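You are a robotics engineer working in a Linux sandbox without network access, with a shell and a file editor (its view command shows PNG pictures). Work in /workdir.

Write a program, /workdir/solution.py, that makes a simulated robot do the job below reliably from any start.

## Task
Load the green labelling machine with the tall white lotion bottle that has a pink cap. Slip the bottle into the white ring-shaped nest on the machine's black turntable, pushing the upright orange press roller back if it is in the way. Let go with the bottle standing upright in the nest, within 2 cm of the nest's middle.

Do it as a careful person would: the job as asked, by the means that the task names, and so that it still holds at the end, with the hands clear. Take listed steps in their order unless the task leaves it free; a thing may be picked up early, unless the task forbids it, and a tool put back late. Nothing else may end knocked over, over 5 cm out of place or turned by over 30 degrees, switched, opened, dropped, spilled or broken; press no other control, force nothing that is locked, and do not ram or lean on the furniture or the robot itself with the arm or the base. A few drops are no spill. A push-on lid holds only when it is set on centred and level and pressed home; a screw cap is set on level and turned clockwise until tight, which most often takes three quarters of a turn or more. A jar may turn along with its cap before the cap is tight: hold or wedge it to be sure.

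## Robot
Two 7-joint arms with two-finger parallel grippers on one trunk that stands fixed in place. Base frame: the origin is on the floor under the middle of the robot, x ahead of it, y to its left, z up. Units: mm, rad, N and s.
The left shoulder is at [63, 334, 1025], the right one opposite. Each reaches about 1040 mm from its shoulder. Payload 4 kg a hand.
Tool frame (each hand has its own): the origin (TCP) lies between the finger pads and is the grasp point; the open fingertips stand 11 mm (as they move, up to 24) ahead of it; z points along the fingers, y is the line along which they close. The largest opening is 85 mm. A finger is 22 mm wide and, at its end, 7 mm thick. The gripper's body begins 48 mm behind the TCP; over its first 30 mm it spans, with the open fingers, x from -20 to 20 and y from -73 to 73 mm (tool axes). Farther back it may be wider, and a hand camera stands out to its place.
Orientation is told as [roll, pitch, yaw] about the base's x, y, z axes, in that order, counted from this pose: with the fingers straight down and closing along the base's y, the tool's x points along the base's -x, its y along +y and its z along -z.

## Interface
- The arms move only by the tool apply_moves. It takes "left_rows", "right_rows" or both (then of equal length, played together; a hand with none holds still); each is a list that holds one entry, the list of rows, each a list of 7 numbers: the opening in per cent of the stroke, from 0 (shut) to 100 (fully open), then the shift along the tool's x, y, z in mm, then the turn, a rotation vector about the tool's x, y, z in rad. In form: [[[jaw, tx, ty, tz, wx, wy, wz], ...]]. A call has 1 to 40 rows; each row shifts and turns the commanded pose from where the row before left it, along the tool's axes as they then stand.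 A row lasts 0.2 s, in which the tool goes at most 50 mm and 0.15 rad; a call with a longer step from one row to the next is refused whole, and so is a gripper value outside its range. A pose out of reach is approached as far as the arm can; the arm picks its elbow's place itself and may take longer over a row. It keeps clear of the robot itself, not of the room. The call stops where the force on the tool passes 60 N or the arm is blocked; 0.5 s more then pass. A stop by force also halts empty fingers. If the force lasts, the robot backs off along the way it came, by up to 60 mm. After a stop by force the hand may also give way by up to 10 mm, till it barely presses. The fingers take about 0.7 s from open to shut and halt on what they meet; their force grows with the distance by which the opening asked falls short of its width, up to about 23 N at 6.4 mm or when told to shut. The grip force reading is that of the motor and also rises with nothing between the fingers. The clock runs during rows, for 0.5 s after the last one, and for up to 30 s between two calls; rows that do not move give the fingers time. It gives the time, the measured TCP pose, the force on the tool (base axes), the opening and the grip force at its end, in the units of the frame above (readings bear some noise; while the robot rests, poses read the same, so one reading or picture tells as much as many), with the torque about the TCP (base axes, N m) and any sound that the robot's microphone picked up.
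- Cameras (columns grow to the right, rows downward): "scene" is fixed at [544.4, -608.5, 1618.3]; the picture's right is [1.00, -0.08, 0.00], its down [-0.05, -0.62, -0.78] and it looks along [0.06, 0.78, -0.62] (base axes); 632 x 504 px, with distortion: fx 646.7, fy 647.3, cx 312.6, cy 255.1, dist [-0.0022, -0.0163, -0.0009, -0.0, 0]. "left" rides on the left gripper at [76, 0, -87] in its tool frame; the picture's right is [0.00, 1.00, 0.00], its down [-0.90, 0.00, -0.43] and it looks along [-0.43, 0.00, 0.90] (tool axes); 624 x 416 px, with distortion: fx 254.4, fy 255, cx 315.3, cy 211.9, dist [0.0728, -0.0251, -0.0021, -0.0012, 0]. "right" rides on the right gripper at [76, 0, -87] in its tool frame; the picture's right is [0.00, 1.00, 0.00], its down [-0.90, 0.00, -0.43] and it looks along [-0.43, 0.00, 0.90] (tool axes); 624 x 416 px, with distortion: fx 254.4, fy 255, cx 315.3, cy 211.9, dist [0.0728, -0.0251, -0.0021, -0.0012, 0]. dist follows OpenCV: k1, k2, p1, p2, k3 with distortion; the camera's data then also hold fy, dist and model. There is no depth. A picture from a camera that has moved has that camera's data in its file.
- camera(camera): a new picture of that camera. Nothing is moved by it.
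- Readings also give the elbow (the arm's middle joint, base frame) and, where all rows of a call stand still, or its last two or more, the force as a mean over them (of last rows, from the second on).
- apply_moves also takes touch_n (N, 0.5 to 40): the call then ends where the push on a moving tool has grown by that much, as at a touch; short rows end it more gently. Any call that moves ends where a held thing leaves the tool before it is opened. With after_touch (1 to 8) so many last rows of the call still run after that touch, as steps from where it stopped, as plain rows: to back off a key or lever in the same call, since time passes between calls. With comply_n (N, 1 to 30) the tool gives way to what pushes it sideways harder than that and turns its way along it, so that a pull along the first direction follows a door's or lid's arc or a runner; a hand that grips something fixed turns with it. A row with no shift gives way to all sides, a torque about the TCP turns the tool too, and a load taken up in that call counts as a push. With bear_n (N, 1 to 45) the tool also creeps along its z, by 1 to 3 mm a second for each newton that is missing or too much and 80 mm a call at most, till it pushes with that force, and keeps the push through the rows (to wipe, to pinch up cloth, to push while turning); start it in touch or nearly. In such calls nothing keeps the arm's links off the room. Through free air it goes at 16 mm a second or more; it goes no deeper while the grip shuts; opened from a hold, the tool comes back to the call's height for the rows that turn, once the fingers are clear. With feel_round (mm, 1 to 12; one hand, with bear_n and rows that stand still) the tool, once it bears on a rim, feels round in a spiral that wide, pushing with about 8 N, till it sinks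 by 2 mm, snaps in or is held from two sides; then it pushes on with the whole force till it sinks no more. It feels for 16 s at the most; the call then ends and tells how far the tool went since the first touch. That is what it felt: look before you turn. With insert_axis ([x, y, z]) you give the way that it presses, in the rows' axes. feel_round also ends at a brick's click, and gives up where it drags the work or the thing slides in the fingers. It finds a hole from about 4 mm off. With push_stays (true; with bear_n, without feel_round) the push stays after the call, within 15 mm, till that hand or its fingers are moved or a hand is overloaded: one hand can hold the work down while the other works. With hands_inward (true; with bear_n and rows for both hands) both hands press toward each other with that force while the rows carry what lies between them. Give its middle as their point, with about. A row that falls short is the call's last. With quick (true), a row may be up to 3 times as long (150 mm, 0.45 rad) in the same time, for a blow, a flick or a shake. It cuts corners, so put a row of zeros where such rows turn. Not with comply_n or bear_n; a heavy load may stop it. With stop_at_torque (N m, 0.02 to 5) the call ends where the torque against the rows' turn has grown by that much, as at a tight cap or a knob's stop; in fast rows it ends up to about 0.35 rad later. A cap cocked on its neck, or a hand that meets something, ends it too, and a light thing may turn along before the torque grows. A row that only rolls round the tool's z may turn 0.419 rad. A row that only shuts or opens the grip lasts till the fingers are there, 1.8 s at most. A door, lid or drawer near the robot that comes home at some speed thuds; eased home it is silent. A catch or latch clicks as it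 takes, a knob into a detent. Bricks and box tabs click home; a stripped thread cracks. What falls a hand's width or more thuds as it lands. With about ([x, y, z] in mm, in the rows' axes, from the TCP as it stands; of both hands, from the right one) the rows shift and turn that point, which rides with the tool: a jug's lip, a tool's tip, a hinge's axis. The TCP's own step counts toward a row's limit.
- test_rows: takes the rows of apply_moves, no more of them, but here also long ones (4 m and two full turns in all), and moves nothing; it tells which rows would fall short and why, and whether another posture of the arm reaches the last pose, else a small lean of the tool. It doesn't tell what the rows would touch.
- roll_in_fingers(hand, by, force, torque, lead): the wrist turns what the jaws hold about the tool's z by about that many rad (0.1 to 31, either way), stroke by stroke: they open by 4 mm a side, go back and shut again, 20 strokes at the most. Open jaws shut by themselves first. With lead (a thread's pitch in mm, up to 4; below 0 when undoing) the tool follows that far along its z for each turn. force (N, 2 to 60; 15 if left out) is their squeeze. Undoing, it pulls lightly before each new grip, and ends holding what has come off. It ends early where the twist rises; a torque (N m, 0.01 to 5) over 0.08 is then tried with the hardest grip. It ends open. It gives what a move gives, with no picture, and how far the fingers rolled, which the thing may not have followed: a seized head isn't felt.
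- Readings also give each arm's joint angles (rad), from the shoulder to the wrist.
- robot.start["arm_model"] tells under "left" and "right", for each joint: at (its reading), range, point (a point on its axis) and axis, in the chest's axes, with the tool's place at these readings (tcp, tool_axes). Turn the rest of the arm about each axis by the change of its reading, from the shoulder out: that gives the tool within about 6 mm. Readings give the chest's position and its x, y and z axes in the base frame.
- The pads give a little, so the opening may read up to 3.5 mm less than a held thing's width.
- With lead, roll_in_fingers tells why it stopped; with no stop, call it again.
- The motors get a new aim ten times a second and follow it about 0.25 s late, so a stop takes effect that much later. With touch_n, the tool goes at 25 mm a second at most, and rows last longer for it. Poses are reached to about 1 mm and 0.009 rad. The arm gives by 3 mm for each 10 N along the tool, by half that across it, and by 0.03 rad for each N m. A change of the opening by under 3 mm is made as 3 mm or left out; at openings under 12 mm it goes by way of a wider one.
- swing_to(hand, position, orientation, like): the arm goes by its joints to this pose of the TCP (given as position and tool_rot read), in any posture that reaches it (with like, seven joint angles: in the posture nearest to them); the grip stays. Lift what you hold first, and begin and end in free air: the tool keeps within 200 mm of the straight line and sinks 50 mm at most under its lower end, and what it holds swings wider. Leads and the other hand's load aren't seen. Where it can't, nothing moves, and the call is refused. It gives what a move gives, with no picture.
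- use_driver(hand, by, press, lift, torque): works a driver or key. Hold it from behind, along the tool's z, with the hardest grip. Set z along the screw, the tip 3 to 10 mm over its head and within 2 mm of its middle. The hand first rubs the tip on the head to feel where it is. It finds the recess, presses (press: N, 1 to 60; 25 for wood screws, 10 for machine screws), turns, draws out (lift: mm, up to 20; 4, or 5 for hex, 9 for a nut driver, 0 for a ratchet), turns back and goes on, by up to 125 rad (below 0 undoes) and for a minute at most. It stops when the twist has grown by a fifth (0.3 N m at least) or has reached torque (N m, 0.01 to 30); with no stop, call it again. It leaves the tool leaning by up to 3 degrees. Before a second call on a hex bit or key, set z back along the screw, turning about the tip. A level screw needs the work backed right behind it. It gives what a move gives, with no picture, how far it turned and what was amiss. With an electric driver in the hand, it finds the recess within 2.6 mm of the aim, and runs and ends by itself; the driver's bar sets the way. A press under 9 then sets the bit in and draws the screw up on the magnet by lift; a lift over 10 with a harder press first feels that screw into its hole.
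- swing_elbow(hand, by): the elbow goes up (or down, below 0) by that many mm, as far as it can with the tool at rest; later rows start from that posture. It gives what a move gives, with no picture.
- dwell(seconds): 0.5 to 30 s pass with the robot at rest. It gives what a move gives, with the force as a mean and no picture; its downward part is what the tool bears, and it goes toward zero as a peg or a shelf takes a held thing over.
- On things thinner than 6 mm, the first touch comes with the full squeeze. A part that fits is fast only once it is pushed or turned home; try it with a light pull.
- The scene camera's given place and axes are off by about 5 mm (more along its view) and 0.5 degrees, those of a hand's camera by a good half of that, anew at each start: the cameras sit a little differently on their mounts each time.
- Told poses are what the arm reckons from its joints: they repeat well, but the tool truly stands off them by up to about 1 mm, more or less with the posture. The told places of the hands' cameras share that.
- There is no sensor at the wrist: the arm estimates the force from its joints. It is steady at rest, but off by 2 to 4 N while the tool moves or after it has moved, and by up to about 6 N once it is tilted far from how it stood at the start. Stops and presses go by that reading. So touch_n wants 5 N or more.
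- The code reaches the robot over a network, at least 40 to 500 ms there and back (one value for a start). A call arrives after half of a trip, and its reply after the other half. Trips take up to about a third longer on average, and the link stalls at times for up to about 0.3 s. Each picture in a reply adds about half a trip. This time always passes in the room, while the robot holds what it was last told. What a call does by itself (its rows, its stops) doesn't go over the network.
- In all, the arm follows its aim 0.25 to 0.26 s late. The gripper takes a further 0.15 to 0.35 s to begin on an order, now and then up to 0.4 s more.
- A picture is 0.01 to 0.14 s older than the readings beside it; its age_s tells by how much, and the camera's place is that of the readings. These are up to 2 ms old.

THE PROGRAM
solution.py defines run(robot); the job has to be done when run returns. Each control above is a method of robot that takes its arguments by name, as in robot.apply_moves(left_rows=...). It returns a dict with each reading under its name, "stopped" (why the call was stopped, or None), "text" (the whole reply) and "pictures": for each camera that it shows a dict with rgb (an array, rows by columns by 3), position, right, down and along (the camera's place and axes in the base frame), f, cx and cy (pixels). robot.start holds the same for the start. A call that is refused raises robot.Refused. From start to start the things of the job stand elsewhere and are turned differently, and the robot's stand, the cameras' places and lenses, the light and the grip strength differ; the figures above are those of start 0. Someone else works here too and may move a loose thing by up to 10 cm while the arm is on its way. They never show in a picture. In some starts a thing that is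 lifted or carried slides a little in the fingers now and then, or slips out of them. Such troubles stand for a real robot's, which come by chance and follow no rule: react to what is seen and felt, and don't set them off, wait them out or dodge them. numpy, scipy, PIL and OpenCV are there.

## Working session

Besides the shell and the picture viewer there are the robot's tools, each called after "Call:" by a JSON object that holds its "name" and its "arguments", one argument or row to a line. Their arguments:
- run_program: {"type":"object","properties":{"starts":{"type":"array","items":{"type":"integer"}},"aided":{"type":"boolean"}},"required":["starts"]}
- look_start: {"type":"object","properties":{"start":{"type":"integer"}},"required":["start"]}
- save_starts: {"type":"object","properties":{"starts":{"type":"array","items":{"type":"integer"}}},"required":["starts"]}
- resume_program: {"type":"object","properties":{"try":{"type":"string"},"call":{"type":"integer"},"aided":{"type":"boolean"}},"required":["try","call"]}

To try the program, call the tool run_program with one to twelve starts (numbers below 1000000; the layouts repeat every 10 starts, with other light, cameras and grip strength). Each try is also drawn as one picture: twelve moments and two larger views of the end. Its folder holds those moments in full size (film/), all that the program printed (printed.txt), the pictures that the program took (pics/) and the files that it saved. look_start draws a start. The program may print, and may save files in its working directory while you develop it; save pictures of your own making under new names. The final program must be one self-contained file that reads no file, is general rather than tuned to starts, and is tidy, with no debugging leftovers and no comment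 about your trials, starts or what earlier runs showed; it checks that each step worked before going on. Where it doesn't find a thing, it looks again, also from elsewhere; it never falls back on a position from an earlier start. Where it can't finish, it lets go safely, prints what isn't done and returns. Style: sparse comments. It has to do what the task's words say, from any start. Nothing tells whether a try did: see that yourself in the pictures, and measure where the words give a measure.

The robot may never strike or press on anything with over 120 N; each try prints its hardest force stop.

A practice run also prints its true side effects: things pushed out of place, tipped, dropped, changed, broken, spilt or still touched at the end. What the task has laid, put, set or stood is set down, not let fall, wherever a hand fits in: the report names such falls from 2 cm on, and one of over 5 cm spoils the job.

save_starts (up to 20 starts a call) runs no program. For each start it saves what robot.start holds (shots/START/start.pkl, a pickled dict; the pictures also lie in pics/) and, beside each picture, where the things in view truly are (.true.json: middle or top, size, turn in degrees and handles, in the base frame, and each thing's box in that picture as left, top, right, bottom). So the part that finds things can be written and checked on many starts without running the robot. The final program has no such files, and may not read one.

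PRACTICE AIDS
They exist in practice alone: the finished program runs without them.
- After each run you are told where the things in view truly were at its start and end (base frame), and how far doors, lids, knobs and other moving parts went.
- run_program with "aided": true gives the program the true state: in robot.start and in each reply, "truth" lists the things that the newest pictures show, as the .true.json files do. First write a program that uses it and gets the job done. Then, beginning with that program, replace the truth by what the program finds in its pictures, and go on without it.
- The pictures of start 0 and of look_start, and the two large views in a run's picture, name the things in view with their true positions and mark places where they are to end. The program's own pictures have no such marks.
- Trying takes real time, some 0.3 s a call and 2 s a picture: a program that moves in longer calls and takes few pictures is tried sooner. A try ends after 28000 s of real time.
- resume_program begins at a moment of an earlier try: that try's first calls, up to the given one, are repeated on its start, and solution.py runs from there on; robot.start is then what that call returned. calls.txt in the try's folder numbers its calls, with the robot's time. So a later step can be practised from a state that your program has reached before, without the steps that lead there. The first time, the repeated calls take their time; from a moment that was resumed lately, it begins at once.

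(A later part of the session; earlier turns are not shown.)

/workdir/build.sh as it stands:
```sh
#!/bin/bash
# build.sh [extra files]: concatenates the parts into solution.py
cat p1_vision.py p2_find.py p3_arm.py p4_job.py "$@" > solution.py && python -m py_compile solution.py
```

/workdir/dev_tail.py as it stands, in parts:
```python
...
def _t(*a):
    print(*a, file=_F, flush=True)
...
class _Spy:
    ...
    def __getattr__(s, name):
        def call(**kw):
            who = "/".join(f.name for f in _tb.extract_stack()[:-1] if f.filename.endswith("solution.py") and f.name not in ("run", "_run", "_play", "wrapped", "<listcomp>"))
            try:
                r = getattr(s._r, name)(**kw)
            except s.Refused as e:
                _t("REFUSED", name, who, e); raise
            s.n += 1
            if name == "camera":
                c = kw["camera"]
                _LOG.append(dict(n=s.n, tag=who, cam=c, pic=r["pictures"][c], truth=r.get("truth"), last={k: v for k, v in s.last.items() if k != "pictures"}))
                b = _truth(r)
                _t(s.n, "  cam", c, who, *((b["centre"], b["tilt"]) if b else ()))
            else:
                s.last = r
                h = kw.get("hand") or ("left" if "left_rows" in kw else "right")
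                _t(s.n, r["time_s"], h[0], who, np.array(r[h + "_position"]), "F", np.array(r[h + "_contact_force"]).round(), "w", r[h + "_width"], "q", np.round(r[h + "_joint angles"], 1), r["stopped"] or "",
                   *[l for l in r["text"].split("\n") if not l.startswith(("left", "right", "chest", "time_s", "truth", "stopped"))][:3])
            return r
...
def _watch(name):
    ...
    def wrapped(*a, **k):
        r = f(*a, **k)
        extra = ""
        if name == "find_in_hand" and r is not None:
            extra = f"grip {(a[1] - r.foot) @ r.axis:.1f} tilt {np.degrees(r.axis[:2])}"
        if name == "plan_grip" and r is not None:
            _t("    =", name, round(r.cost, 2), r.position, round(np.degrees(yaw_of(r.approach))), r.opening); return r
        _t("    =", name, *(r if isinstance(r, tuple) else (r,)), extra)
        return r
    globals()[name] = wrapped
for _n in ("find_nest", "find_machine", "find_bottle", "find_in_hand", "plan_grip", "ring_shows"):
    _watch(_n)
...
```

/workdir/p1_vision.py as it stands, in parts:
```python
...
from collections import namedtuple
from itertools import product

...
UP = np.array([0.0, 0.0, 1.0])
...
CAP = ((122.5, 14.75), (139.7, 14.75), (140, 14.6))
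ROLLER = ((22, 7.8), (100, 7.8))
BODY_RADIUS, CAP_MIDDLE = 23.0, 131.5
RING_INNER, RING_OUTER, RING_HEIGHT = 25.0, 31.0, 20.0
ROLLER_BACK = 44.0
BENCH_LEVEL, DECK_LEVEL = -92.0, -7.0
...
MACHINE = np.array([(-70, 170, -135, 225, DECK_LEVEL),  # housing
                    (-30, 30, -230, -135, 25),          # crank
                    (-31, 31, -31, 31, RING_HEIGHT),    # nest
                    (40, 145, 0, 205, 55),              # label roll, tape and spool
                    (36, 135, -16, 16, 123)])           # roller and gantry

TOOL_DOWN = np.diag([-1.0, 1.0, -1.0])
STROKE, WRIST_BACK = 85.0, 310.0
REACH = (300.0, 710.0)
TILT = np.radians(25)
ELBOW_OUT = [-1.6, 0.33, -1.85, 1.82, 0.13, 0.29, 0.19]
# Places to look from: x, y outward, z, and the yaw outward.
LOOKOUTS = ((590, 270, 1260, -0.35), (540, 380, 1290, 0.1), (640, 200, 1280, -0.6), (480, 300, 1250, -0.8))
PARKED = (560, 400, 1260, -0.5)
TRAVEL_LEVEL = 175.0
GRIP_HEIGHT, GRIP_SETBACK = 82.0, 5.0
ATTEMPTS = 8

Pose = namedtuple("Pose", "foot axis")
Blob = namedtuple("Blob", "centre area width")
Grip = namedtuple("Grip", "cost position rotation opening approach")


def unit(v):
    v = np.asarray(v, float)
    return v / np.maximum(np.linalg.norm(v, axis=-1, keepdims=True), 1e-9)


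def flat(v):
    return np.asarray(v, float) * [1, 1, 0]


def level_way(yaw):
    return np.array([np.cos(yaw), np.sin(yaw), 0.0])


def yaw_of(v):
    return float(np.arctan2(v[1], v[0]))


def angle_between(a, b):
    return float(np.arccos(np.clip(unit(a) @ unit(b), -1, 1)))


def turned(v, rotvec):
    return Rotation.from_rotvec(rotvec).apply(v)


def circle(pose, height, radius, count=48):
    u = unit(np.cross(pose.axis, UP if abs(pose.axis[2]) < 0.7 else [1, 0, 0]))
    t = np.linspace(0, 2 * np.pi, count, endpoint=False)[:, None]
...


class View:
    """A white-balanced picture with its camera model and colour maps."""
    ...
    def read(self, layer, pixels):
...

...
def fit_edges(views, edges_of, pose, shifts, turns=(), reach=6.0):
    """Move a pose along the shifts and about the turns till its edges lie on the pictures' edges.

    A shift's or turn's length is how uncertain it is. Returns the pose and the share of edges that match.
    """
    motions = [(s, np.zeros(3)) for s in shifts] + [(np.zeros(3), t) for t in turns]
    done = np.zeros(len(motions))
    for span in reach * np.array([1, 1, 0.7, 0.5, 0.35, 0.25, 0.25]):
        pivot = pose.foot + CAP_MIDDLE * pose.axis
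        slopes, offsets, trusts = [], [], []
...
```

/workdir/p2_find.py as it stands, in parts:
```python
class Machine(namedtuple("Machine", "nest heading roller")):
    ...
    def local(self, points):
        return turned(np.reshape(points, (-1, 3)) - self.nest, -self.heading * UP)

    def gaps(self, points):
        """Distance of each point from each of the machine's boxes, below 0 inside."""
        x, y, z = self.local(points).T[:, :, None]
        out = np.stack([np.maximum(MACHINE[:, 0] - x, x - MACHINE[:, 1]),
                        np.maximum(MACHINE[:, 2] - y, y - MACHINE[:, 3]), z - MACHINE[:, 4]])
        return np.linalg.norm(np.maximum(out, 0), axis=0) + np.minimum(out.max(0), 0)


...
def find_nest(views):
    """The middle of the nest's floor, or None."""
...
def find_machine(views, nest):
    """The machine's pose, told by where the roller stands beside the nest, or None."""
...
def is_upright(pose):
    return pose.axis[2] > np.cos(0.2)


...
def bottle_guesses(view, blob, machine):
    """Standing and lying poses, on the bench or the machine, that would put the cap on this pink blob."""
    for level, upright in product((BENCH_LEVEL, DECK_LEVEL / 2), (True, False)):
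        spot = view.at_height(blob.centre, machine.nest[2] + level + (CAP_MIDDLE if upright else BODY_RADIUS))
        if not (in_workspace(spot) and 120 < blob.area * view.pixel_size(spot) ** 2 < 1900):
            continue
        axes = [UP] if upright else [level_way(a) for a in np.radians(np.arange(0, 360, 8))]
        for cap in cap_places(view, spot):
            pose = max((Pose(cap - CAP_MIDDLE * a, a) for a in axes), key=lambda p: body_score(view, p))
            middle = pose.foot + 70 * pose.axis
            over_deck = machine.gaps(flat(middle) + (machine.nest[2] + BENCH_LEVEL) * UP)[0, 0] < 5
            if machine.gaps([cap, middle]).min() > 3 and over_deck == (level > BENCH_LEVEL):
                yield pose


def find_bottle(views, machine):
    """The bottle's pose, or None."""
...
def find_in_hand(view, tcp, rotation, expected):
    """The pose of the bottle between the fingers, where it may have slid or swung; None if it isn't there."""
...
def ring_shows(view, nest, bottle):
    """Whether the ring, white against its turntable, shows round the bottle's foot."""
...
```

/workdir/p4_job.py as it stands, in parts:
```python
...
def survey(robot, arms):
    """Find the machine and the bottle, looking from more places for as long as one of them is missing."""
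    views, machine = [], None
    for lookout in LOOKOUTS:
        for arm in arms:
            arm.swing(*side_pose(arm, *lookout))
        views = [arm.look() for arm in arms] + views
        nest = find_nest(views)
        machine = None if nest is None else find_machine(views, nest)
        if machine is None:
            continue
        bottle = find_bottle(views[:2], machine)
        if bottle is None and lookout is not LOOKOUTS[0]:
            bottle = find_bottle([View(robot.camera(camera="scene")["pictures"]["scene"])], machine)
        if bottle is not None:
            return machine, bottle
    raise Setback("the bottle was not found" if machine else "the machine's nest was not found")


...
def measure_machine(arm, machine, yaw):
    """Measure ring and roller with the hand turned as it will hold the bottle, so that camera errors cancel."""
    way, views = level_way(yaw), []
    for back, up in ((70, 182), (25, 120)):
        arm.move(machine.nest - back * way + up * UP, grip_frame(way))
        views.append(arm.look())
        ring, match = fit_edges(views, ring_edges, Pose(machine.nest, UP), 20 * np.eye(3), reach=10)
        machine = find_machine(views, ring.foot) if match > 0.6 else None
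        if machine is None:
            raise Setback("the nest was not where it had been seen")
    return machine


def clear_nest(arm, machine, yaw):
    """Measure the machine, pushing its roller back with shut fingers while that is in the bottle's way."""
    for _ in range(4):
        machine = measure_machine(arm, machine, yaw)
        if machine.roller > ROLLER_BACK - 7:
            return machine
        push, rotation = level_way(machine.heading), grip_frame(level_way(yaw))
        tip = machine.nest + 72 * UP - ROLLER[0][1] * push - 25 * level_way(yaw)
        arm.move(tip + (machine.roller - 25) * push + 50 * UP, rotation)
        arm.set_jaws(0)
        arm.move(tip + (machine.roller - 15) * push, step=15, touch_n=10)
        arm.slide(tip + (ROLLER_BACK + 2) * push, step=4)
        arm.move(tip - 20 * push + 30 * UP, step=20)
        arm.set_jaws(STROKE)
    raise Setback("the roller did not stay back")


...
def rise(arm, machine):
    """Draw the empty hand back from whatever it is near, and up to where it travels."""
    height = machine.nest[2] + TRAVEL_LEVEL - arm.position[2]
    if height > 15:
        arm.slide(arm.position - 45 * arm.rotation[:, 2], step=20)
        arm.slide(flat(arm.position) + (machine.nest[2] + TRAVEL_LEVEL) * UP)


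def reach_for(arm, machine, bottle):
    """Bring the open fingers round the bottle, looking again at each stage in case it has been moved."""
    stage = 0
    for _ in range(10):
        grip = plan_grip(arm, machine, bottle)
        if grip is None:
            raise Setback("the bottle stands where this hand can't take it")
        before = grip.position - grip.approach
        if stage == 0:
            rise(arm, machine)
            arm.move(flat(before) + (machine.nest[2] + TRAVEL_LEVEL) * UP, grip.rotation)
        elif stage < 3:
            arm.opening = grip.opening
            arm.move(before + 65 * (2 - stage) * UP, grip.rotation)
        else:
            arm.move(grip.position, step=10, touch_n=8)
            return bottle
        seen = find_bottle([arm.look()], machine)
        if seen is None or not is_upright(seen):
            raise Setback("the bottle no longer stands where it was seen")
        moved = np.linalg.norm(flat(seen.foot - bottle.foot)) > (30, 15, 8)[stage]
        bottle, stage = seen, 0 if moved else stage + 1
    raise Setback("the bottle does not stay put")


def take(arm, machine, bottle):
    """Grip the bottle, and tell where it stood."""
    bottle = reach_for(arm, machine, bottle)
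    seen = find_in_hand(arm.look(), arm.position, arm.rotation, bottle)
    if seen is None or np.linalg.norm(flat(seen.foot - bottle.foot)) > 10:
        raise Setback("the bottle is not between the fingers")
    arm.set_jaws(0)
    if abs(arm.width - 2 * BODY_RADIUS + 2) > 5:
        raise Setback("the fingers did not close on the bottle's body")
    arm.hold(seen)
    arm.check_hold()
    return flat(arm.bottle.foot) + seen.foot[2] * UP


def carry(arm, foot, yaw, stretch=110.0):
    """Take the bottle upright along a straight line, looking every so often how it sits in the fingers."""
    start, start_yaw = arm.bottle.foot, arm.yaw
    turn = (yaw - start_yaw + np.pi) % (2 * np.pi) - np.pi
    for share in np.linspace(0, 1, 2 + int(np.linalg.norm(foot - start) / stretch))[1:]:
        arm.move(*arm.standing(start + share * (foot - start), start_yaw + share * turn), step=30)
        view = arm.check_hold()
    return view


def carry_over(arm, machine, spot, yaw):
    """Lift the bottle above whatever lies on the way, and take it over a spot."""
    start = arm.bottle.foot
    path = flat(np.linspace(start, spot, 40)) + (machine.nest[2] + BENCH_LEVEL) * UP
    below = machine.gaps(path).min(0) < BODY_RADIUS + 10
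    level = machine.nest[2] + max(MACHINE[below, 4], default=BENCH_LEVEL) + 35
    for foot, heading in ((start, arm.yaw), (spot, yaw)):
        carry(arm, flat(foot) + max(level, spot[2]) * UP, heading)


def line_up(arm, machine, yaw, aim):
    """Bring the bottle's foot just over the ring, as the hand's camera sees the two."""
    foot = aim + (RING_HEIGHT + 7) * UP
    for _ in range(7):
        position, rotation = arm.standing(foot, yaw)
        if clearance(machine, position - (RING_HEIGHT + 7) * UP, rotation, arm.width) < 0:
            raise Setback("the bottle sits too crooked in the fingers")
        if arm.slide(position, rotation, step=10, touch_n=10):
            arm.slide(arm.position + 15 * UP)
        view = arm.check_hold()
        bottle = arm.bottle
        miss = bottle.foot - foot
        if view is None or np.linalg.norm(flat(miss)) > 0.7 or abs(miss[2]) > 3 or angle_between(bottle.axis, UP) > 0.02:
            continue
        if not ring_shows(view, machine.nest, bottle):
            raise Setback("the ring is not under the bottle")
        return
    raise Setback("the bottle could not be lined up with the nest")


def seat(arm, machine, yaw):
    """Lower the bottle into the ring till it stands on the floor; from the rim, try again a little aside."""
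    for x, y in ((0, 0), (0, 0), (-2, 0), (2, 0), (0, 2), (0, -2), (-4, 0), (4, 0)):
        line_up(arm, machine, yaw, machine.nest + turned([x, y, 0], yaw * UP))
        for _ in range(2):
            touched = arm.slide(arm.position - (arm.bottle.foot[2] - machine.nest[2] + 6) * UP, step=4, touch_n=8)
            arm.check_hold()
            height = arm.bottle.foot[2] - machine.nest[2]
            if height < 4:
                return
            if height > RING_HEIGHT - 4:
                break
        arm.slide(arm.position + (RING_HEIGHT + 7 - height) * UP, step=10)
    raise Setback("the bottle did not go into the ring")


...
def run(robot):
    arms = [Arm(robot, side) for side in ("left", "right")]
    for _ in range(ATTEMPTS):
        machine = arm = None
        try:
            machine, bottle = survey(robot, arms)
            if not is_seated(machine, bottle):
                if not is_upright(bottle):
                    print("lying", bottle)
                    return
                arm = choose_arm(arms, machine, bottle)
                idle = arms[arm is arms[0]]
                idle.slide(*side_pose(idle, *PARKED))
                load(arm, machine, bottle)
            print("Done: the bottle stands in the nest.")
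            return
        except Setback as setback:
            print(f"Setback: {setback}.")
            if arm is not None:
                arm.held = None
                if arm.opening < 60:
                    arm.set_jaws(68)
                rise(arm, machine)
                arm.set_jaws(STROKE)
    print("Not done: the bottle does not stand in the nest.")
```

```bash
cd /workdir && python - <<'E'
s=open('p1_vision.py').read()
a=s.index('TOOL_DOWN =');b=s.index('def unit(')
s=s[:a]+'''TOOL_DOWN = np.diag([-1.0, 1.0, -1.0])
STROKE, UPPER_ARM, FOREARM, WRIST_BACK = 85.0, 421.0, 314.0, 310.0
REACH, WRIST_BEND = (300.0, 720.0), 1.95
ELBOW_OUT = [-1.6, 0.33, -1.85, 1.82, 0.13, 0.29, 0.19]
TILT, GRIP_HEIGHT = np.radians(25), 82.0
TRAVEL_LEVEL = 175.0
# Poses high over the bench: x, y outward, z, yaw outward.
LOOKOUTS = ((590, 270, 1260, -0.35), (540, 380, 1290, 0.1), (640, 200, 1280, -0.6), (480, 300, 1250, -0.8))
PARKED = (560, 400, 1260, -0.5)
ATTEMPTS = 10

Pose = namedtuple("Pose", "foot axis")
Blob = namedtuple("Blob", "centre area width")
Plan = namedtuple("Plan", "cost arm opening before grip goal")


'''+s[b:]
s=s.replace('''                    (36, 135, -16, 16, 123)])           # roller and gantry
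''','''                    (36, 135, -16, 16, 123)])           # roller and gantry
# The part of the bench beside and before the machine where a fallen bottle is set down, in the same axes.
WORK_AREA = ((-150, -60), (60, 380))
''')
open('p1_vision.py','w').write(s)
s=open('p2_find.py').read()
s=s.replace('''    def gaps(self, points):''','''    def at_level(self, point, level):
        return flat(point) + (self.nest[2] + level) * UP

    def gaps(self, points):''')
s=s.replace("machine.gaps(flat(middle) + (machine.nest[2] + BENCH_LEVEL) * UP)","machine.gaps(machine.at_level(middle, BENCH_LEVEL))")
s=s.replace('''        return turned(np.reshape(points, (-1, 3)) - self.nest, -self.heading * UP)''','''        way = level_way(self.heading)
        return (np.reshape(points, (-1, 3)) - self.nest) @ np.array([way, (-way[1], way[0], 0), UP]).T''')
s='\n'+s
open('p2_find.py','w').write(s)
E
cat > p3_arm.py <<'E'


class Setback(Exception):
    """A step didn't work; the job is taken up again from a fresh look."""


class Tool(namedtuple("Tool", "position rotation")):
    """A hand's pose; the rotation's columns are the tool's axes."""

    @property
    def along(self):
        return self.rotation[:, 2]

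    def shifted(self, shift):
        return Tool(self.position + shift, self.rotation)

    def step_to(self, other):
        """The shift and turn that lead to another pose, in this one's axes."""
        turn = Rotation.from_matrix(self.rotation.T @ other.rotation).as_rotvec()
        return np.append((other.position - self.position) @ self.rotation, turn)

    def toward(self, other, shares):
        turns = Rotation.from_rotvec(np.outer(shares, self.step_to(other)[3:])).as_matrix()
        return [Tool(self.position + s * (other.position - self.position), self.rotation @ t)
                for s, t in zip(shares, turns)]

    def local(self, bottle):
        return Pose((bottle.foot - self.position) @ self.rotation, bottle.axis @ self.rotation)

    def world(self, held):
        return Pose(self.position + self.rotation @ held.foot, self.rotation @ held.axis)


def grip_frame(way, axis=UP, tilt=TILT):
    """Tool axes for fingers that point along `way`, dipped by `tilt`, with the camera on the side of `axis`."""
    along = np.cos(tilt) * way - np.sin(tilt) * axis
    ahead = np.sin(tilt) * way + np.cos(tilt) * axis
    return np.column_stack([ahead, np.cross(along, ahead), along])


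def tool_for(held, bottle, way):
    """The pose that puts a held bottle at `bottle`, the fingers coming from across its axis along `way`."""
    forward = unit([0, 0, 1] - held.axis[2] * held.axis)
    way = unit(way - (way @ bottle.axis) * bottle.axis)
    rotation = (np.column_stack([way, np.cross(bottle.axis, way), bottle.axis])
                @ [forward, np.cross(held.axis, forward), held.axis])
    return Tool(bottle.foot - rotation @ held.foot, rotation)


@lru_cache
def hand_outline(opening):
    """Corner points of the fingers, palm, camera and wrist in the tool frame."""
    half, tip = opening / 2, 24 - 13 * (opening / STROKE) ** 2
    sections = [((-11, 11), half, tip), ((-11, 11), half + 8, tip), ((-11, 11), half + 13, tip - 36),
                ((-20, 20), half + 30, -42), ((-20, 20), 73, -70), ((-20, 20), 73, -95),
                ((-62,), 17, -85), ((-62,), 17, -122), ((65, 100), 45, -75), ((65, 100), 45, -110),
                ((-35, 35), 35, -160), ((-40, 40), 40, -230), ((-45, 45), 45, -WRIST_BACK)]
    return np.array([(x, side * y, z) for xs, y, z in sections for x in xs for side in (-1, 1)], float)


def clearance(machine, route, opening, held=None):
    """The least distance of the hand, and of a held bottle, from the machine and the bench along a route."""
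    outline = hand_outline(opening)
    if held is not None:
        outline = np.vstack([outline] + [circle(held, h, BODY_RADIUS, 8) for h in (0, 45, 90, 135)])
    tools = [route[0]]
    for a, b in zip(route, route[1:]):
        step = a.step_to(b)
        count = 1 + int(np.linalg.norm(step[:3]) / 25 + np.linalg.norm(step[3:]) / 0.15)
        tools += a.toward(b, np.arange(1, count + 1) / count)
    points = np.vstack([tool.position + outline @ tool.rotation.T for tool in tools])
    return min(machine.gaps(points).min(), points[:, 2].min() - machine.nest[2] - BENCH_LEVEL)


class Arm:
    """One arm, moved in the base frame."""

    def __init__(self, robot, side):
        self.robot, self.side = robot, side
        self.outward = 1 if side == "left" else -1
        start = robot.start
        self.shoulder = start["chest position"] + np.dot(start["arm_model"][side]["point"][1], start["chest axes"])
        self.opening = STROKE
        self.held = None      # the gripped bottle's pose in the tool frame
        self.machine = None   # as measured from close by with this hand's camera
        self.bad_grips = []
        self._note(start)

    def _note(self, reply):
        rotation = Rotation.from_euler("xyz", reply[f"{self.side}_tool_rot"]).as_matrix() @ TOOL_DOWN
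        self.tool = Tool(np.array(reply[f"{self.side}_position"], float), rotation)
        self.width = reply[f"{self.side}_width"]
        return reply["stopped"]

    def _rows(self, route):
        return [[100 * self.opening / STROKE, *a.step_to(b).tolist()] for a, b in zip(route, route[1:])]

    def _play(self, route, **options):
        rows = self._rows(route)
        for first in range(0, len(rows), 40):
            stopped = self._note(self.robot.apply_moves(**{f"{self.side}_rows": [rows[first:first + 40]]}, **options))
            if stopped:
                return stopped
        return None

    def spare_reach(self, tool):
        """About how many mm the arm's stretch and the wrist's bend are from their limits."""
        line = tool.position - WRIST_BACK * tool.along - self.shoulder
        stretch = np.linalg.norm(line)
        forearm = np.arccos(np.clip((stretch ** 2 + FOREARM ** 2 - UPPER_ARM ** 2) / (2 * stretch * FOREARM), -1, 1))
        bend = angle_between(line, tool.along) - 0.8 * forearm
        return min(stretch - REACH[0], REACH[1] - stretch, 300 * (WRIST_BEND - bend))

    def raised(self, tool, height):
        """A pose at this height, drawn toward the shoulder as far as is needed to reach it."""
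        tool = tool.shifted((height - tool.position[2]) * UP)
        for _ in range(20):
            if self.spare_reach(tool) > 3:
                break
            tool = tool.shifted(10 * unit(flat(self.shoulder - tool.position + WRIST_BACK * tool.along)))
        return tool

    def can_follow(self, route):
        try:
            reply = self.robot.test_rows(**{f"{self.side}_rows": [self._rows([self.tool] + route)]})
        except self.robot.Refused:
            return False
        return "fall short" not in reply["text"]

    def is_at(self, tool):
        step = self.tool.step_to(tool)
        return np.linalg.norm(step[:3]) < 12 and np.linalg.norm(step[3:]) < 0.06

    def slide(self, tool, step=45.0, **options):
        """Go straight to a pose, easing in and out. Returns why the move was stopped, or None."""
        whole = self.tool.step_to(tool)
        count = 1 + int(1.5 * max(np.linalg.norm(whole[:3]) / step, np.linalg.norm(whole[3:]) / 0.14))
        t = np.linspace(0, 1, count + 1)
        return self._play(self.tool.toward(tool, t * t * (3 - 2 * t)), **options)

    def shift(self, shift, step=45.0, **options):
        return self.slide(self.tool.shifted(shift), step, **options)

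    def move(self, tool, step=45.0, **options):
        """Go straight to a pose that has to be reached."""
        stopped = self.slide(tool, step, **options)
        if stopped:
            raise Setback(stopped)
        if not self.is_at(tool):
            raise Setback(f"the {self.side} hand fell short")

    def swing(self, tool):
        """Go to a pose high over the bench with the elbow out; where no way is found, from part of the way."""
        angles = Rotation.from_matrix(tool.rotation @ TOOL_DOWN).as_euler("xyz")
        for share in (0.3, 0.4, 0.5, 1.0):
            try:
                self._note(self.robot.swing_to(hand=self.side, position=tool.position.tolist(),
                                               orientation=angles.tolist(), like=ELBOW_OUT))
            except self.robot.Refused:
                self.slide(self.tool.toward(tool, [share])[0])
            if self.is_at(tool):
                return

    def high_pose(self, x, y, z, yaw):
        return Tool(np.array([x, self.outward * y, z], float), grip_frame(level_way(self.outward * yaw)))

    def set_jaws(self, opening):
        self.opening = opening
        self._play([self.tool] * 4)

    def look(self):
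        return View(self.robot.camera(camera=self.side)["pictures"][self.side])

    @property
    def yaw(self):
        return yaw_of(self.tool.along)

    @property
    def bottle(self):
        return self.tool.world(self.held)

    def standing(self, foot, yaw):
        """The pose that stands the held bottle upright on this spot."""
        return tool_for(self.held, Pose(foot, UP), level_way(yaw))

    def check_hold(self):
        """Look where the bottle now sits in the fingers. Returns the picture, or None if it didn't tell."""
        if self.width < 12:
            raise Setback("the bottle slipped out of the fingers")
        if self.width < 2 * CAP[0][1] + 6:
            foot, axis = self.held
            self.held = Pose(foot - (CAP_MIDDLE + foot @ axis) * axis, axis)
        view = self.look()
        bottle = find_in_hand(view, *self.tool, self.bottle)
        if bottle is None:
            return None
        self.held = self.tool.local(bottle)
        return view
E
cat > p4_plan.py <<'E'


def grip_cost(arm, machine, before, grip, opening):
    """What speaks against a grip: little room, little reach, an earlier failure. Infinite if it can't be done."""
    reach = min(arm.spare_reach(before), arm.spare_reach(grip))
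    if reach < 0:
        return np.inf
    room = min(clearance(machine, [before, grip], opening), clearance(machine, [grip], 2 * BODY_RADIUS))
    if room < 2:
        return np.inf
    failures = sum(np.exp(-(np.linalg.norm(grip.step_to(bad)[3:]) / 0.25) ** 2) for bad in arm.bad_grips)
    return 0.3 * max(14 - room, 0) + 0.02 * max(30 - reach, 0) + failures


def nest_yaw(arm, machine):
    """The yaw nearest to the machine's heading at which this arm reaches over the nest, or None."""
    over = machine.nest + (GRIP_HEIGHT + RING_HEIGHT + 35) * UP
    for off in sorted(np.radians(np.arange(-45, 46, 3)), key=abs):
        if arm.spare_reach(Tool(over, grip_frame(level_way(machine.heading + off)))) > 18:
            return machine.heading + off
    return None


def standing_plans(arm, machine, bottle):
    """Grips from the side, by an arm that also reaches the nest."""
    yaw = nest_yaw(arm, machine)
    if yaw is None:
        return
    facing = yaw_of(bottle.foot - arm.shoulder)
    strain = abs(yaw - machine.heading) + np.linalg.norm(bottle.foot - arm.shoulder) / 300
    for off, tilt, higher, opening in product(np.radians(np.arange(-90, 91, 6)), (TILT, TILT / 2),
                                              (0, 7, 14), (STROKE, 68)):
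        way = level_way(facing + off)
        grip = Tool(bottle.foot + (GRIP_HEIGHT + higher) * UP - 5 * way, grip_frame(way, UP, tilt))
        before = grip.shifted(30 * UP - 75 * way)
        cost = strain + abs(off) + 6 * (TILT - tilt) + 0.03 * higher + 0.02 * (STROKE - opening)
        yield Plan(cost + grip_cost(arm, machine, before, grip, opening), arm, opening, before, grip, None)


def grip_from_above(bottle, tilt, roll, height=70):
    """A grip on a lying bottle that leans toward its cap by `tilt` and to its side by `roll`."""
    way = turned(unit(bottle.axis[2] * bottle.axis - UP), roll * bottle.axis)
    return Tool(bottle.foot + height * bottle.axis - 11 * way, grip_frame(way, bottle.axis, tilt))


def resting_places(arm, machine, bottle):
    """Where to put a fallen bottle, as (cost, pose, way): upright, or else lying handier than it does now."""
    x, y = np.clip(machine.local(bottle.foot + 70 * bottle.axis)[0, :2], *WORK_AREA)
    for nearer in {x, (x + WORK_AREA[0][0]) / 2, WORK_AREA[0][0]}:
        spot = machine.nest + turned([nearer, y, BENCH_LEVEL], machine.heading * UP)
        crowded = 0.05 * max(90 - machine.gaps(spot).min(), 0)
        facing = yaw_of(spot - arm.shoulder)
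        for off in (0, -0.5, 0.5):
            yield crowded + abs(off), Pose(spot, UP), level_way(facing + off)
        for axis in map(level_way, facing + np.radians(np.arange(0, 360, 30))):
            pose = Pose(spot + BODY_RADIUS * UP - 70 * axis, axis)
            reach = max(arm.spare_reach(grip_from_above(pose, 0.3, roll)) for roll in (-0.14, 0.14))
            if reach > 0:
                yield 10 + crowded + 0.03 * max(80 - reach, 0), pose, -UP


def lying_plans(arm, machine, bottle):
    """Grips from above, each with a pose of the hand at which the bottle is set down again."""
    places, grips, opening = list(resting_places(arm, machine, bottle)), [], 66
    for tilt, roll, height, flip in product(np.radians(np.arange(-50, 51, 10)), np.radians([0, -7, 7, -14, 14]),
                                            (70, 45, 90), (1, -1)):
        position, rotation = grip_from_above(bottle, tilt, roll, height)
        grip = Tool(position, rotation * [flip, flip, 1])
        before = grip.shifted(-50 * grip.along)
        cost = grip_cost(arm, machine, before, grip, opening) + abs(tilt - TILT) + 0.02 * abs(height - 70)
        if cost < np.inf:
            grips.append((cost + 0.7 * (flip < 0), before, grip))
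    for cost, before, grip in sorted(grips, key=lambda g: g[0])[:50]:
        for place_cost, pose, way in places:
            goal = tool_for(grip.local(bottle), pose, way)
            if goal.along[2] < -0.05 and arm.spare_reach(goal.shifted(25 * UP)) > 0:
                turn = np.linalg.norm(grip.step_to(goal)[3:])
                yield Plan(cost + place_cost + 0.5 * turn, arm, opening, before, grip, goal)


def onward_route(plan, machine, bottle):
    """The hand's poses after the grip: up, and for a fallen bottle on till just over its new place; or None."""
    arm = plan.arm
    if plan.goal is None:
        return [arm.raised(plan.grip, machine.nest[2] + TRAVEL_LEVEL)]
    if clearance(machine, [plan.goal, plan.goal.shifted(-50 * plan.goal.along)], plan.opening) < 5:
        return None
    for level in (60, 120, TRAVEL_LEVEL):
        route = [arm.raised(tool, machine.nest[2] + level) for tool in (plan.before, plan.goal)]
        route.append(plan.goal.shifted(25 * UP))
        if clearance(machine, route, 2 * BODY_RADIUS, plan.grip.local(bottle)) > 15:
            return [plan.before] + route
    return None


def overhead(plan, machine):
    return plan.arm.raised(plan.before, machine.nest[2] + TRAVEL_LEVEL)


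def best_plan(arms, machine, bottle):
    """The cheapest plan that keeps clear of the machine and within the joints' ranges, with its onward route."""
    propose = standing_plans if is_upright(bottle) else lying_plans
    plans = sorted((p for arm in arms for p in propose(arm, machine, bottle) if p.cost < np.inf), key=lambda p: p.cost)
    refused = []
    for plan in plans:
        turns = np.append(*(tool.rotation for tool in (plan.grip, plan.goal or plan.grip)))
        if any(arm is plan.arm and np.linalg.norm(turns - other) < 0.3 for arm, other in refused):
            continue
        onward = onward_route(plan, machine, bottle)
        approach = [overhead(plan, machine), plan.before]
        if onward is None or clearance(machine, [plan.arm.tool] + approach, plan.opening) < 5:
            continue
        if plan.arm.can_follow(approach + [plan.grip] + onward):
            return plan, onward
        refused.append((plan.arm, turns))
        if len(refused) >= 40:
            break
    raise Setback("no hand can take the bottle where it is")
E
cat > p5_job.py <<'E'


def survey(robot, arms, machine):
    """Find the machine and the bottle, looking from more places for as long as one of them is missing."""
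    views = []
    for lookout in LOOKOUTS:
        for arm in arms:
            arm.swing(arm.high_pose(*lookout))
        views = [arm.look() for arm in arms] + views
        nest = find_nest(views)
        if nest is not None:
            machine = find_machine(views, nest) or machine
        if machine is None:
            continue
        bottle = find_bottle(views[:2], machine)
        if bottle is None and len(views) > 2:
            bottle = find_bottle([View(robot.camera(camera="scene")["pictures"]["scene"])], machine)
        if bottle is not None:
            return machine, bottle
    raise Setback("the bottle was not found" if machine else "the machine's nest was not found")


def rise(arm, machine):
    """Draw the empty hand back from whatever it is near, and up to where it travels."""
    height = machine.nest[2] + TRAVEL_LEVEL
    if arm.tool.position[2] < height - 15:
        arm.shift(-45 * arm.tool.along, step=20)
        arm.slide(arm.raised(arm.tool, max(height, arm.tool.position[2])))


def look_at_nest(arm, machine, back, up):
    way = level_way(nest_yaw(arm, machine))
    arm.move(Tool(machine.nest - back * way + up * UP, grip_frame(way)))
    return arm.look()


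def measure_machine(arm, machine, bottle):
    """Measure ring and roller with the hand turned as it will hold the bottle, so that camera errors cancel."""
    views, on_deck = [], bottle.foot[2] > machine.nest[2] + BENCH_LEVEL / 2
    for back, up in ((70, 182), (110, 200) if on_deck else (25, 120)):
        views.append(look_at_nest(arm, machine, back, up))
        ring, match = fit_edges(views, ring_edges, Pose(machine.nest, UP), 20 * np.eye(3), reach=10)
        measured = find_machine(views, ring.foot) if match > 0.6 else None
        if measured is None and not on_deck:
            raise Setback("the nest is not where it was seen")
        machine = measured or machine
    return machine


def clear_nest(arm, machine, bottle):
    """Measure the machine, pushing its roller back with shut fingers while that is in the bottle's way."""
    for _ in range(3):
        machine = measure_machine(arm, machine, bottle)
        if machine.roller > BODY_RADIUS + ROLLER[0][1] + 5:
            return machine
        push = level_way(machine.heading)
        touching = Tool(machine.nest + 72 * UP - ROLLER[0][1] * push - 26 * level_way(arm.yaw), arm.tool.rotation)
        arm.move(touching.shifted((machine.roller - 25) * push + 50 * UP))
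        arm.set_jaws(0)
        arm.move(touching.shifted((machine.roller - 12) * push), step=15, touch_n=10)
        arm.slide(touching.shifted(ROLLER_BACK * push), step=4)
        arm.move(touching.shifted(30 * UP - 20 * push), step=20)
        arm.set_jaws(STROKE)
    raise Setback("the roller does not stay back")


def displacement(a, b):
    return max(np.linalg.norm(flat(a.foot + h * a.axis - b.foot - h * b.axis)) for h in (0, CAP_MIDDLE))


def look_down_on(arm, machine, bottle):
    """Go over the bottle and plan the grip anew till a look from there agrees with it."""
    for tolerance in (4, 7, 10, 15):
        rise(arm, machine)
        plan, onward = best_plan([arm], machine, bottle)
        arm.move(overhead(plan, machine))
        seen = find_bottle([arm.look()], machine)
        if seen is None or is_upright(seen) != is_upright(bottle):
            arm.bad_grips.append(plan.grip)
            raise Setback("the bottle is not where it was seen")
        if displacement(seen, bottle) < tolerance:
            return plan, onward, bottle
        bottle = seen
    raise Setback("the bottle does not stay put")


def take(arm, machine, bottle):
    """Grip the bottle, looking again on the way in case it is moved. Returns the planned onward route."""
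    plan, onward, bottle = look_down_on(arm, machine, bottle)
    held, approach = plan.grip.local(bottle), plan.before.position - plan.grip.position
    grip, arm.opening = plan.grip, plan.opening
    arm.bad_grips.append(grip)
    for share in (0.55, 1.0):
        arm.move(arm.tool.toward(grip.shifted(approach), [share])[0])
        seen = find_bottle([arm.look()], machine) or (None if is_upright(bottle) else bottle)
        if seen is None or displacement(seen, bottle) > 15:
            arm.bad_grips.pop()
            raise Setback("the bottle has been moved")
        bottle, grip = seen, tool_for(held, seen, grip.along)
    arm.move(grip.shifted(approach))
    arm.move(grip, step=10, touch_n=8)
    if is_upright(bottle):
        seen = find_in_hand(arm.look(), *arm.tool, bottle)
        if seen is None or displacement(seen, bottle) > 12:
            raise Setback("the bottle is not between the fingers")
        bottle = seen
    arm.set_jaws(0)
    if abs(arm.width + 2 - 2 * BODY_RADIUS) > 5:
        raise Setback("the fingers did not close on the bottle's body")
    arm.held = arm.tool.local(bottle)
    arm.bad_grips.pop()
    return onward


def carry(arm, foot, yaw):
    """Take the bottle upright along a straight line, looking every so often how it sits in the fingers."""
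    start, start_yaw = arm.bottle.foot, arm.yaw
    turn = (yaw - start_yaw + np.pi) % (2 * np.pi) - np.pi
    for share in np.linspace(0, 1, 2 + int(np.linalg.norm(foot - start) / 110))[1:]:
        tool = arm.standing(start + share * (foot - start), start_yaw + share * turn)
        arm.move(arm.raised(tool, tool.position[2]), step=30)
        arm.check_hold()


def carry_over(arm, machine, spot, yaw):
    """Lift the bottle above whatever lies on the way, and take it over a spot."""
    start = arm.bottle.foot
    below = machine.gaps(machine.at_level(np.linspace(start, spot, 40), BENCH_LEVEL)).min(0) < BODY_RADIUS + 10
    level = max(MACHINE[below, 4].max(initial=BENCH_LEVEL), spot[2] - machine.nest[2]) + 35
    if start[2] < machine.nest[2] + level - 5:
        carry(arm, machine.at_level(start, level), arm.yaw)
    carry(arm, machine.at_level(spot, level), yaw)


def line_up(arm, machine, yaw, aim):
    """Bring the bottle's foot just over the ring, as the hand's camera sees the two."""
    foot = aim + (RING_HEIGHT + 7) * UP
    for tolerance in np.linspace(0.6, 1.2, 7):
        if clearance(machine, [arm.standing(aim, yaw)], 2 * BODY_RADIUS) < 0:
            raise Setback("the bottle sits too crooked in the fingers")
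        if arm.slide(arm.standing(foot, yaw), step=10, touch_n=10) and arm.width > 12:
            arm.shift(15 * UP)
        view = arm.check_hold()
        miss, lean = arm.bottle.foot - foot, angle_between(arm.bottle.axis, UP)
        if view is not None and np.linalg.norm(flat(miss)) < tolerance and abs(miss[2]) < 3 and lean < 0.02:
            if not ring_shows(view, machine.nest, arm.bottle):
                raise Setback("the ring is not under the bottle")
            return
    raise Setback("the bottle could not be lined up with the nest")


def seat(arm, machine, yaw):
    """Lower the bottle into the ring till it stands on the floor; from the rim, try again a little aside."""
    for x, y in ((0, 0), (0, 0), (-2, 0), (2, 0), (0, 2), (0, -2), (-4, 0), (4, 0)):
        line_up(arm, machine, yaw, machine.nest + turned([x, y, 0], yaw * UP))
        for push in (8, 12):
            arm.shift((machine.nest[2] - 5 - arm.bottle.foot[2]) * UP, step=4, touch_n=push)
            arm.check_hold()
            height = arm.bottle.foot[2] - machine.nest[2]
            if height < 4:
                return
            if height > RING_HEIGHT - 4:
                break
        arm.shift((RING_HEIGHT + 7 - height) * UP, step=10)
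    raise Setback("the bottle did not go into the ring")


def let_go(arm):
    arm.set_jaws(min(max(arm.width, 2 * BODY_RADIUS) + 20, STROKE))
    arm.held = None
    arm.shift(-50 * arm.tool.along, step=15)


def set_down(arm, machine):
    """Lower the held bottle till something bears it, and let go."""
    if arm.width > 12:
        foot, axis = arm.bottle
        lowest = min(foot[2], foot[2] + CAP_MIDDLE * axis[2]) - BODY_RADIUS * np.linalg.norm(flat(axis))
        arm.shift((machine.nest[2] + BENCH_LEVEL - 12 - lowest) * UP, step=5, touch_n=7)
    let_go(arm)


def put_back(arm, machine, spot, yaw):
    """Stand the bottle where it was taken from, or failing that where it is."""
    with suppress(Setback):
        arm.set_jaws(0)
        arm.check_hold()
        if np.linalg.norm(flat(arm.bottle.foot - spot)) > 20:
            carry_over(arm, machine, spot, yaw)
    set_down(arm, machine)


def stand_up(arm, machine, bottle):
    """Take a fallen bottle and stand it on the bench, or lay it where that can be done next."""
    onward = take(arm, machine, bottle)
    try:
        for tool in onward:
            arm.move(tool, step=30)
    finally:
        set_down(arm, machine)


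def load(arm, machine, bottle):
    """Take the standing bottle and leave it in the nest."""
    if arm.machine is None or np.linalg.norm(arm.machine.nest - machine.nest) > 15:
        arm.machine = clear_nest(arm, machine, bottle)
    machine, yaw = arm.machine, nest_yaw(arm, machine)
    take(arm, machine, bottle)
    spot, spot_yaw = arm.bottle.foot, arm.yaw
    try:
        arm.check_hold()
        rim = machine.nest + RING_HEIGHT * UP
        carry_over(arm, machine, rim - 60 * level_way(machine.heading), yaw)
        carry(arm, rim + 35 * UP, yaw)
        seat(arm, machine, yaw)
    except Setback:
        if arm.width > 12:
            arm.machine = None
        put_back(arm, machine, spot, spot_yaw)
        raise
    let_go(arm)


def is_loaded(arms, machine):
    """Whether a close look shows the bottle upright on the nest's floor."""
    able = [arm for arm in arms if nest_yaw(arm, machine) is not None]
    if not able:
        raise Setback("the nest is out of reach")
    arm = min(able, key=lambda a: np.linalg.norm(a.tool.position - machine.nest) + 200 * (a.machine is None))
    machine = arm.machine or machine
    bottle = find_bottle([look_at_nest(arm, machine, 100, 130)], machine)
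    rise(arm, machine)
    if bottle is None or not is_upright(bottle):
        return False
    offset = bottle.foot - machine.nest
    return np.linalg.norm(flat(offset)) < 12 and abs(offset[2]) < 10


def attempt(arms, machine, bottle):
    """Do what is next to do with the bottle as it was seen. Returns whether the job is done."""
    if is_upright(bottle) and np.linalg.norm(flat(bottle.foot - machine.nest)) < 35 and is_loaded(arms, machine):
        return True
    arm = best_plan(arms, machine, bottle)[0].arm
    for idle in arms:
        if idle is not arm:
            idle.slide(idle.high_pose(*PARKED))
    if not is_upright(bottle):
        stand_up(arm, machine, bottle)
        return False
    load(arm, machine, bottle)
    return is_loaded([arm], machine)


def run(robot):
    arms = [Arm(robot, side) for side in ("left", "right")]
    machine = None
    for _ in range(ATTEMPTS):
        try:
            machine, bottle = survey(robot, arms, machine)
            if attempt(arms, machine, bottle):
                print("Done: the bottle stands in the nest.")
                return
        except Setback as setback:
            print(f"Setback: {setback}.")
        for arm in arms if machine else ():
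            if arm.opening < 60:
                arm.set_jaws(66)
            rise(arm, machine)
            if arm.opening < STROKE:
                arm.set_jaws(STROKE)
    print("Not done: the bottle was not seen standing in the nest.")
E
rm p4_job.py; sed -i 's/^from itertools import product/from contextlib import suppress\nfrom functools import lru_cache\n&/' p1_vision.py
sed -i 's/p4_job.py/p4_plan.py p5_job.py/' build.sh
python - <<'E'
s=open('/workdir/dev_tail.py').read()
s=s.replace('''            if name == "camera":''','''            if name == "test_rows":
                _t(s.n, "  test", r["text"][:130])
            elif name == "camera":''')
s=s.replace('''        if name == "plan_grip" and r is not None:
            _t("    =", name, round(r.cost, 2), r.position, round(np.degrees(yaw_of(r.approach))), r.opening); return r''','''        if name == "best_plan":
            p = r[0]
            _t("    =", name, p.arm.side, round(p.cost, 2), p.grip.position, p.grip.along, "cam", p.grip.rotation[:, 0], p.opening, *(("goal", p.goal.position, p.goal.along) if p.goal else ())); return r''')
s=s.replace('"plan_grip", ','"best_plan", ')
open('/workdir/dev_tail.py','w').write(s)
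E
cat > dev_tip.py <<'E'
def _before(robot):
    # practice only: tip the bottle over in a direction picked from the start's picture
    arms = [Arm(robot, s) for s in ("left", "right")]
    machine, bottle = survey(robot, arms, None)
    arm = best_plan(arms, machine, bottle)[0].arm
    idle = arms[arm is arms[0]]
    idle.slide(idle.high_pose(*PARKED))
    take(arm, machine, bottle)
    rng = np.random.default_rng(int(robot.start["pictures"]["scene"]["rgb"].sum()))
    foot = arm.bottle.foot
    for _ in range(200):
        d = rng.uniform(0, 2 * np.pi)
        axis = unit(UP + 0.5 * level_way(d))
        pose = Pose(foot + 13 * UP, axis)
        tool = tool_for(arm.held, pose, arm.tool.along)
        end = machine.local(foot + 200 * level_way(d))[0]
        if clearance(machine, [tool], 85) > 5 and arm.spare_reach(tool) > 0 and end[0] > -225 and end[1] < 520:
            break
    _t("TIP", np.degrees(d))
    arm.shift(25 * UP); arm.slide(tool.shifted(10 * UP)); arm.slide(tool, step=4, touch_n=6)
    arm.set_jaws(85); arm.shift(-90 * arm.tool.along + 30 * UP)
    rise(arm, machine)
    robot.start = {**robot.start, **robot.last}
E
./build.sh dev_tail.py dev_tip.py; python -m pyflakes solution.py 2>/dev/null | head
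```

```text
(no output)
```

Call:
{"name": "run_program", "arguments": {
  "starts": [41,42,46],
  "aided": true
}}

```text
start 41: the program ran to its end; ended at 222 s after 133 calls; force stops 0; side effects: none; picture: runs/009_start41/film.png
truly, at the start (base frame, mm): lotion bottle middle [703.0, 135.0, 960.0], turned -66.0 degrees; bottle labeller turntable nest top [759.0, -225.0, 982.0], turned -90.0 degrees; bottle labeller turntable middle [759.0, -225.0, 982.0], turned to -0.0 degrees (shut 0.0, open 360.0); bottle labeller press roller middle [806.0, -225.0, 1049.0], slid to -0.0 (shut 0.0, open 26.0); bottle labeller crank middle [759.0, -394.0, 981.0], turned to -0.0 degrees (shut 0.0, open 360.0)
truly, at the end (base frame, mm): lotion bottle middle [759.0, -225.0, 1052.0], turned 104.0 degrees; bottle labeller turntable nest top [759.0, -225.0, 982.0], turned -90.0 degrees; bottle labeller press roller middle [806.0, -225.0, 1049.0], slid to -0.0 (shut 0.0, open 26.0); bottle labeller turntable middle [759.0, -225.0, 982.0], turned to 0.0 degrees (shut 0.0, open 360.0); bottle labeller crank middle [759.0, -394.0, 981.0], turned to 0.0 degrees (shut 0.0, open 360.0); bottle labeller middle [809.0, -180.0, 997.0], turned -90.0 degrees; fitted label roll middle [849.0, -70.0, 1000.0], turned -90.0 degrees; checkweigher tare key middle [747.0, 325.0, 932.0], slid to -0.0 (shut 0.0, open 3.0); cream pot middle [609.0, 580.0, 921.0], turned -90.0 degrees; checkweigher power switch middle [747.0, 280.0, 932.0], turned to -0.0 degrees (shut 0.0, open 24.0); cream pot middle [709.0, 580.0, 921.0], turned -90.0 degrees; blister sealer temp dial middle [732.0, -600.0, 956.0], turned to 0.0 degrees (shut 0.0, open 70.0)
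truly, parts that move: bottle labeller turntable turns from 0 (shut) to 360 (open) degrees: -0 at the start, -0 to -0 on the way, 0 at the end; bottle labeller press roller slides from 0 (shut) to 26 (open) mm: -0 at the start, -0 to -0 on the way, -0 at the end; bottle labeller crank turns from 0 (shut) to 360 (open) degrees: -0 at the start, -0 to -0 on the way, 0 at the end; checkweigher power switch turns from 0 (shut) to 24 (open) degrees: -0 at the start, -0 to -0 on the way, -0 at the end; checkweigher tare key slides from 0 (shut) to 3 (open) mm: -0 at the start, -0 to -0 on the way, -0 at the end; checkweigher platter slides from 0 (shut) to 5 (open) mm: 0.5 at the start, 0.5 to 0.5 on the way, 0.5 at the end; blister sealer power switch turns from 0 (shut) to 24 (open) degrees: -0 at the start, -0 to -0 on the way, -0 at the end; wide labelling cabinet right drawer slides from 0 (shut) to 360 (open) mm: 0 at the start, 0 to 0 on the way, 0 at the end
Setback: the fingers did not close on the bottle's body.
Setback: the bottle is not where it was seen.
Done: the bottle stands in the nest.

start 42: the program ran to its end; ended at 158 s after 100 calls; force stops 0; side effects: none; picture: runs/009_start42/film.png
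truly, at the start (base frame, mm): lotion bottle middle [844.0, 218.0, 960.0], turned -164.0 degrees; bottle labeller turntable nest top [809.0, -125.0, 982.0], turned -90.0 degrees
truly, at the end (base frame, mm): lotion bottle middle [809.0, -125.0, 1052.0], turned -143.0 degrees; bottle labeller turntable nest top [809.0, -125.0, 982.0], turned -90.0 degrees; bottle labeller press roller middle [856.0, -125.0, 1049.0], slid to -0.0 (shut 0.0, open 26.0); bottle labeller turntable middle [809.0, -125.0, 982.0], turned to -0.0 degrees (shut 0.0, open 360.0); bottle labeller crank middle [809.0, -294.0, 981.0], turned to -0.0 degrees (shut 0.0, open 360.0); bottle labeller middle [859.0, -80.0, 997.0], turned -90.0 degrees; fitted label roll middle [899.0, 30.0, 1000.0], turned -90.0 degrees; blister sealer power switch middle [790.0, -565.0, 952.0], turned to -0.0 degrees (shut 0.0, open 24.0)
truly, parts that move: checkweigher power switch turns from 0 (shut) to 24 (open) degrees: -0 at the start, -0 to -0 on the way, -0 at the end; checkweigher tare key slides from 0 (shut) to 3 (open) mm: -0 at the start, -0 to -0 on the way, -0 at the end; bottle labeller crank turns from 0 (shut) to 360 (open) degrees: -0 at the start, -0 to -0 on the way, -0 at the end; bottle labeller press roller slides from 0 (shut) to 26 (open) mm: -0 at the start, -0 to -0 on the way, -0 at the end; bottle labeller turntable turns from 0 (shut) to 360 (open) degrees: -0 at the start, -0 to -0 on the way, -0 at the end; blister sealer temp dial turns from 0 (shut) to 70 (open) degrees: 0 at the start, 0 to 0 on the way, 0 at the end; blister sealer power switch turns from 0 (shut) to 24 (open) degrees: -0 at the start, -0 to -0 on the way, -0 at the end; checkweigher platter slides from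 0 (shut) to 5 (open) mm: 0.5 at the start, 0.5 to 0.5 on the way, 0.5 at the end
Setback: stopped in row 28 (left hand): the held thing left the tool; the commanded pose is now the measured one.
Done: the bottle stands in the nest.

start 46: the program ran to its end; ended at 183 s after 116 calls; force stops 0; side effects: none; picture: runs/009_start46/film.png
truly, at the start (base frame, mm): lotion bottle middle [776.0, 158.0, 960.0], turned 61.0 degrees; bottle labeller turntable nest top [809.0, -225.0, 982.0], turned -90.0 degrees
truly, at the end (base frame, mm): lotion bottle middle [809.0, -226.0, 1052.0], turned -31.0 degrees; bottle labeller turntable nest top [809.0, -225.0, 982.0], turned -90.0 degrees; bottle labeller press roller middle [856.0, -225.0, 1049.0], slid to -0.0 (shut 0.0, open 26.0); bottle labeller turntable middle [809.0, -225.0, 982.0], turned to -0.0 degrees (shut 0.0, open 360.0); bottle labeller crank middle [809.0, -394.0, 981.0], turned to -0.0 degrees (shut 0.0, open 360.0); bottle labeller middle [859.0, -180.0, 997.0], turned -90.0 degrees; fitted label roll middle [899.0, -70.0, 1000.0], turned -90.0 degrees; cream pot middle [659.0, 580.0, 921.0], turned -90.0 degrees; checkweigher tare key middle [797.0, 325.0, 932.0], slid to -0.0 (shut 0.0, open 3.0); checkweigher power switch middle [797.0, 280.0, 932.0], turned to -0.0 degrees (shut 0.0, open 24.0); cream pot middle [759.0, 580.0, 921.0], turned -90.0 degrees; blister sealer temp dial middle [782.0, -600.0, 956.0], turned to 0.0 degrees (shut 0.0, open 70.0)
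truly, parts that move: checkweigher power switch turns from 0 (shut) to 24 (open) degrees: -0 at the start, -0 to -0 on the way, -0 at the end; checkweigher tare key slides from 0 (shut) to 3 (open) mm: -0 at the start, -0 to -0 on the way, -0 at the end; bottle labeller press roller slides from 0 (shut) to 26 (open) mm: -0 at the start, -0 to -0 on the way, -0 at the end; bottle labeller turntable turns from 0 (shut) to 360 (open) degrees: -0 at the start, -0 to -0 on the way, -0 at the end; bottle labeller crank turns from 0 (shut) to 360 (open) degrees: -0 at the start, -0 to -0 on the way, -0 at the end; blister sealer temp dial turns from 0 (shut) to 70 (open) degrees: 0 at the start, 0 to 0 on the way, 0 at the end; checkweigher platter slides from 0 (shut) to 5 (open) mm: 0.5 at the start, 0.5 to 0.5 on the way, 0.5 at the end; wide labelling cabinet right drawer slides from 0 (shut) to 360 (open) mm: 0 at the start, 0 to 0 on the way, 0 at the end
Setback: the bottle is not where it was seen.
Done: the bottle stands in the nest.
```

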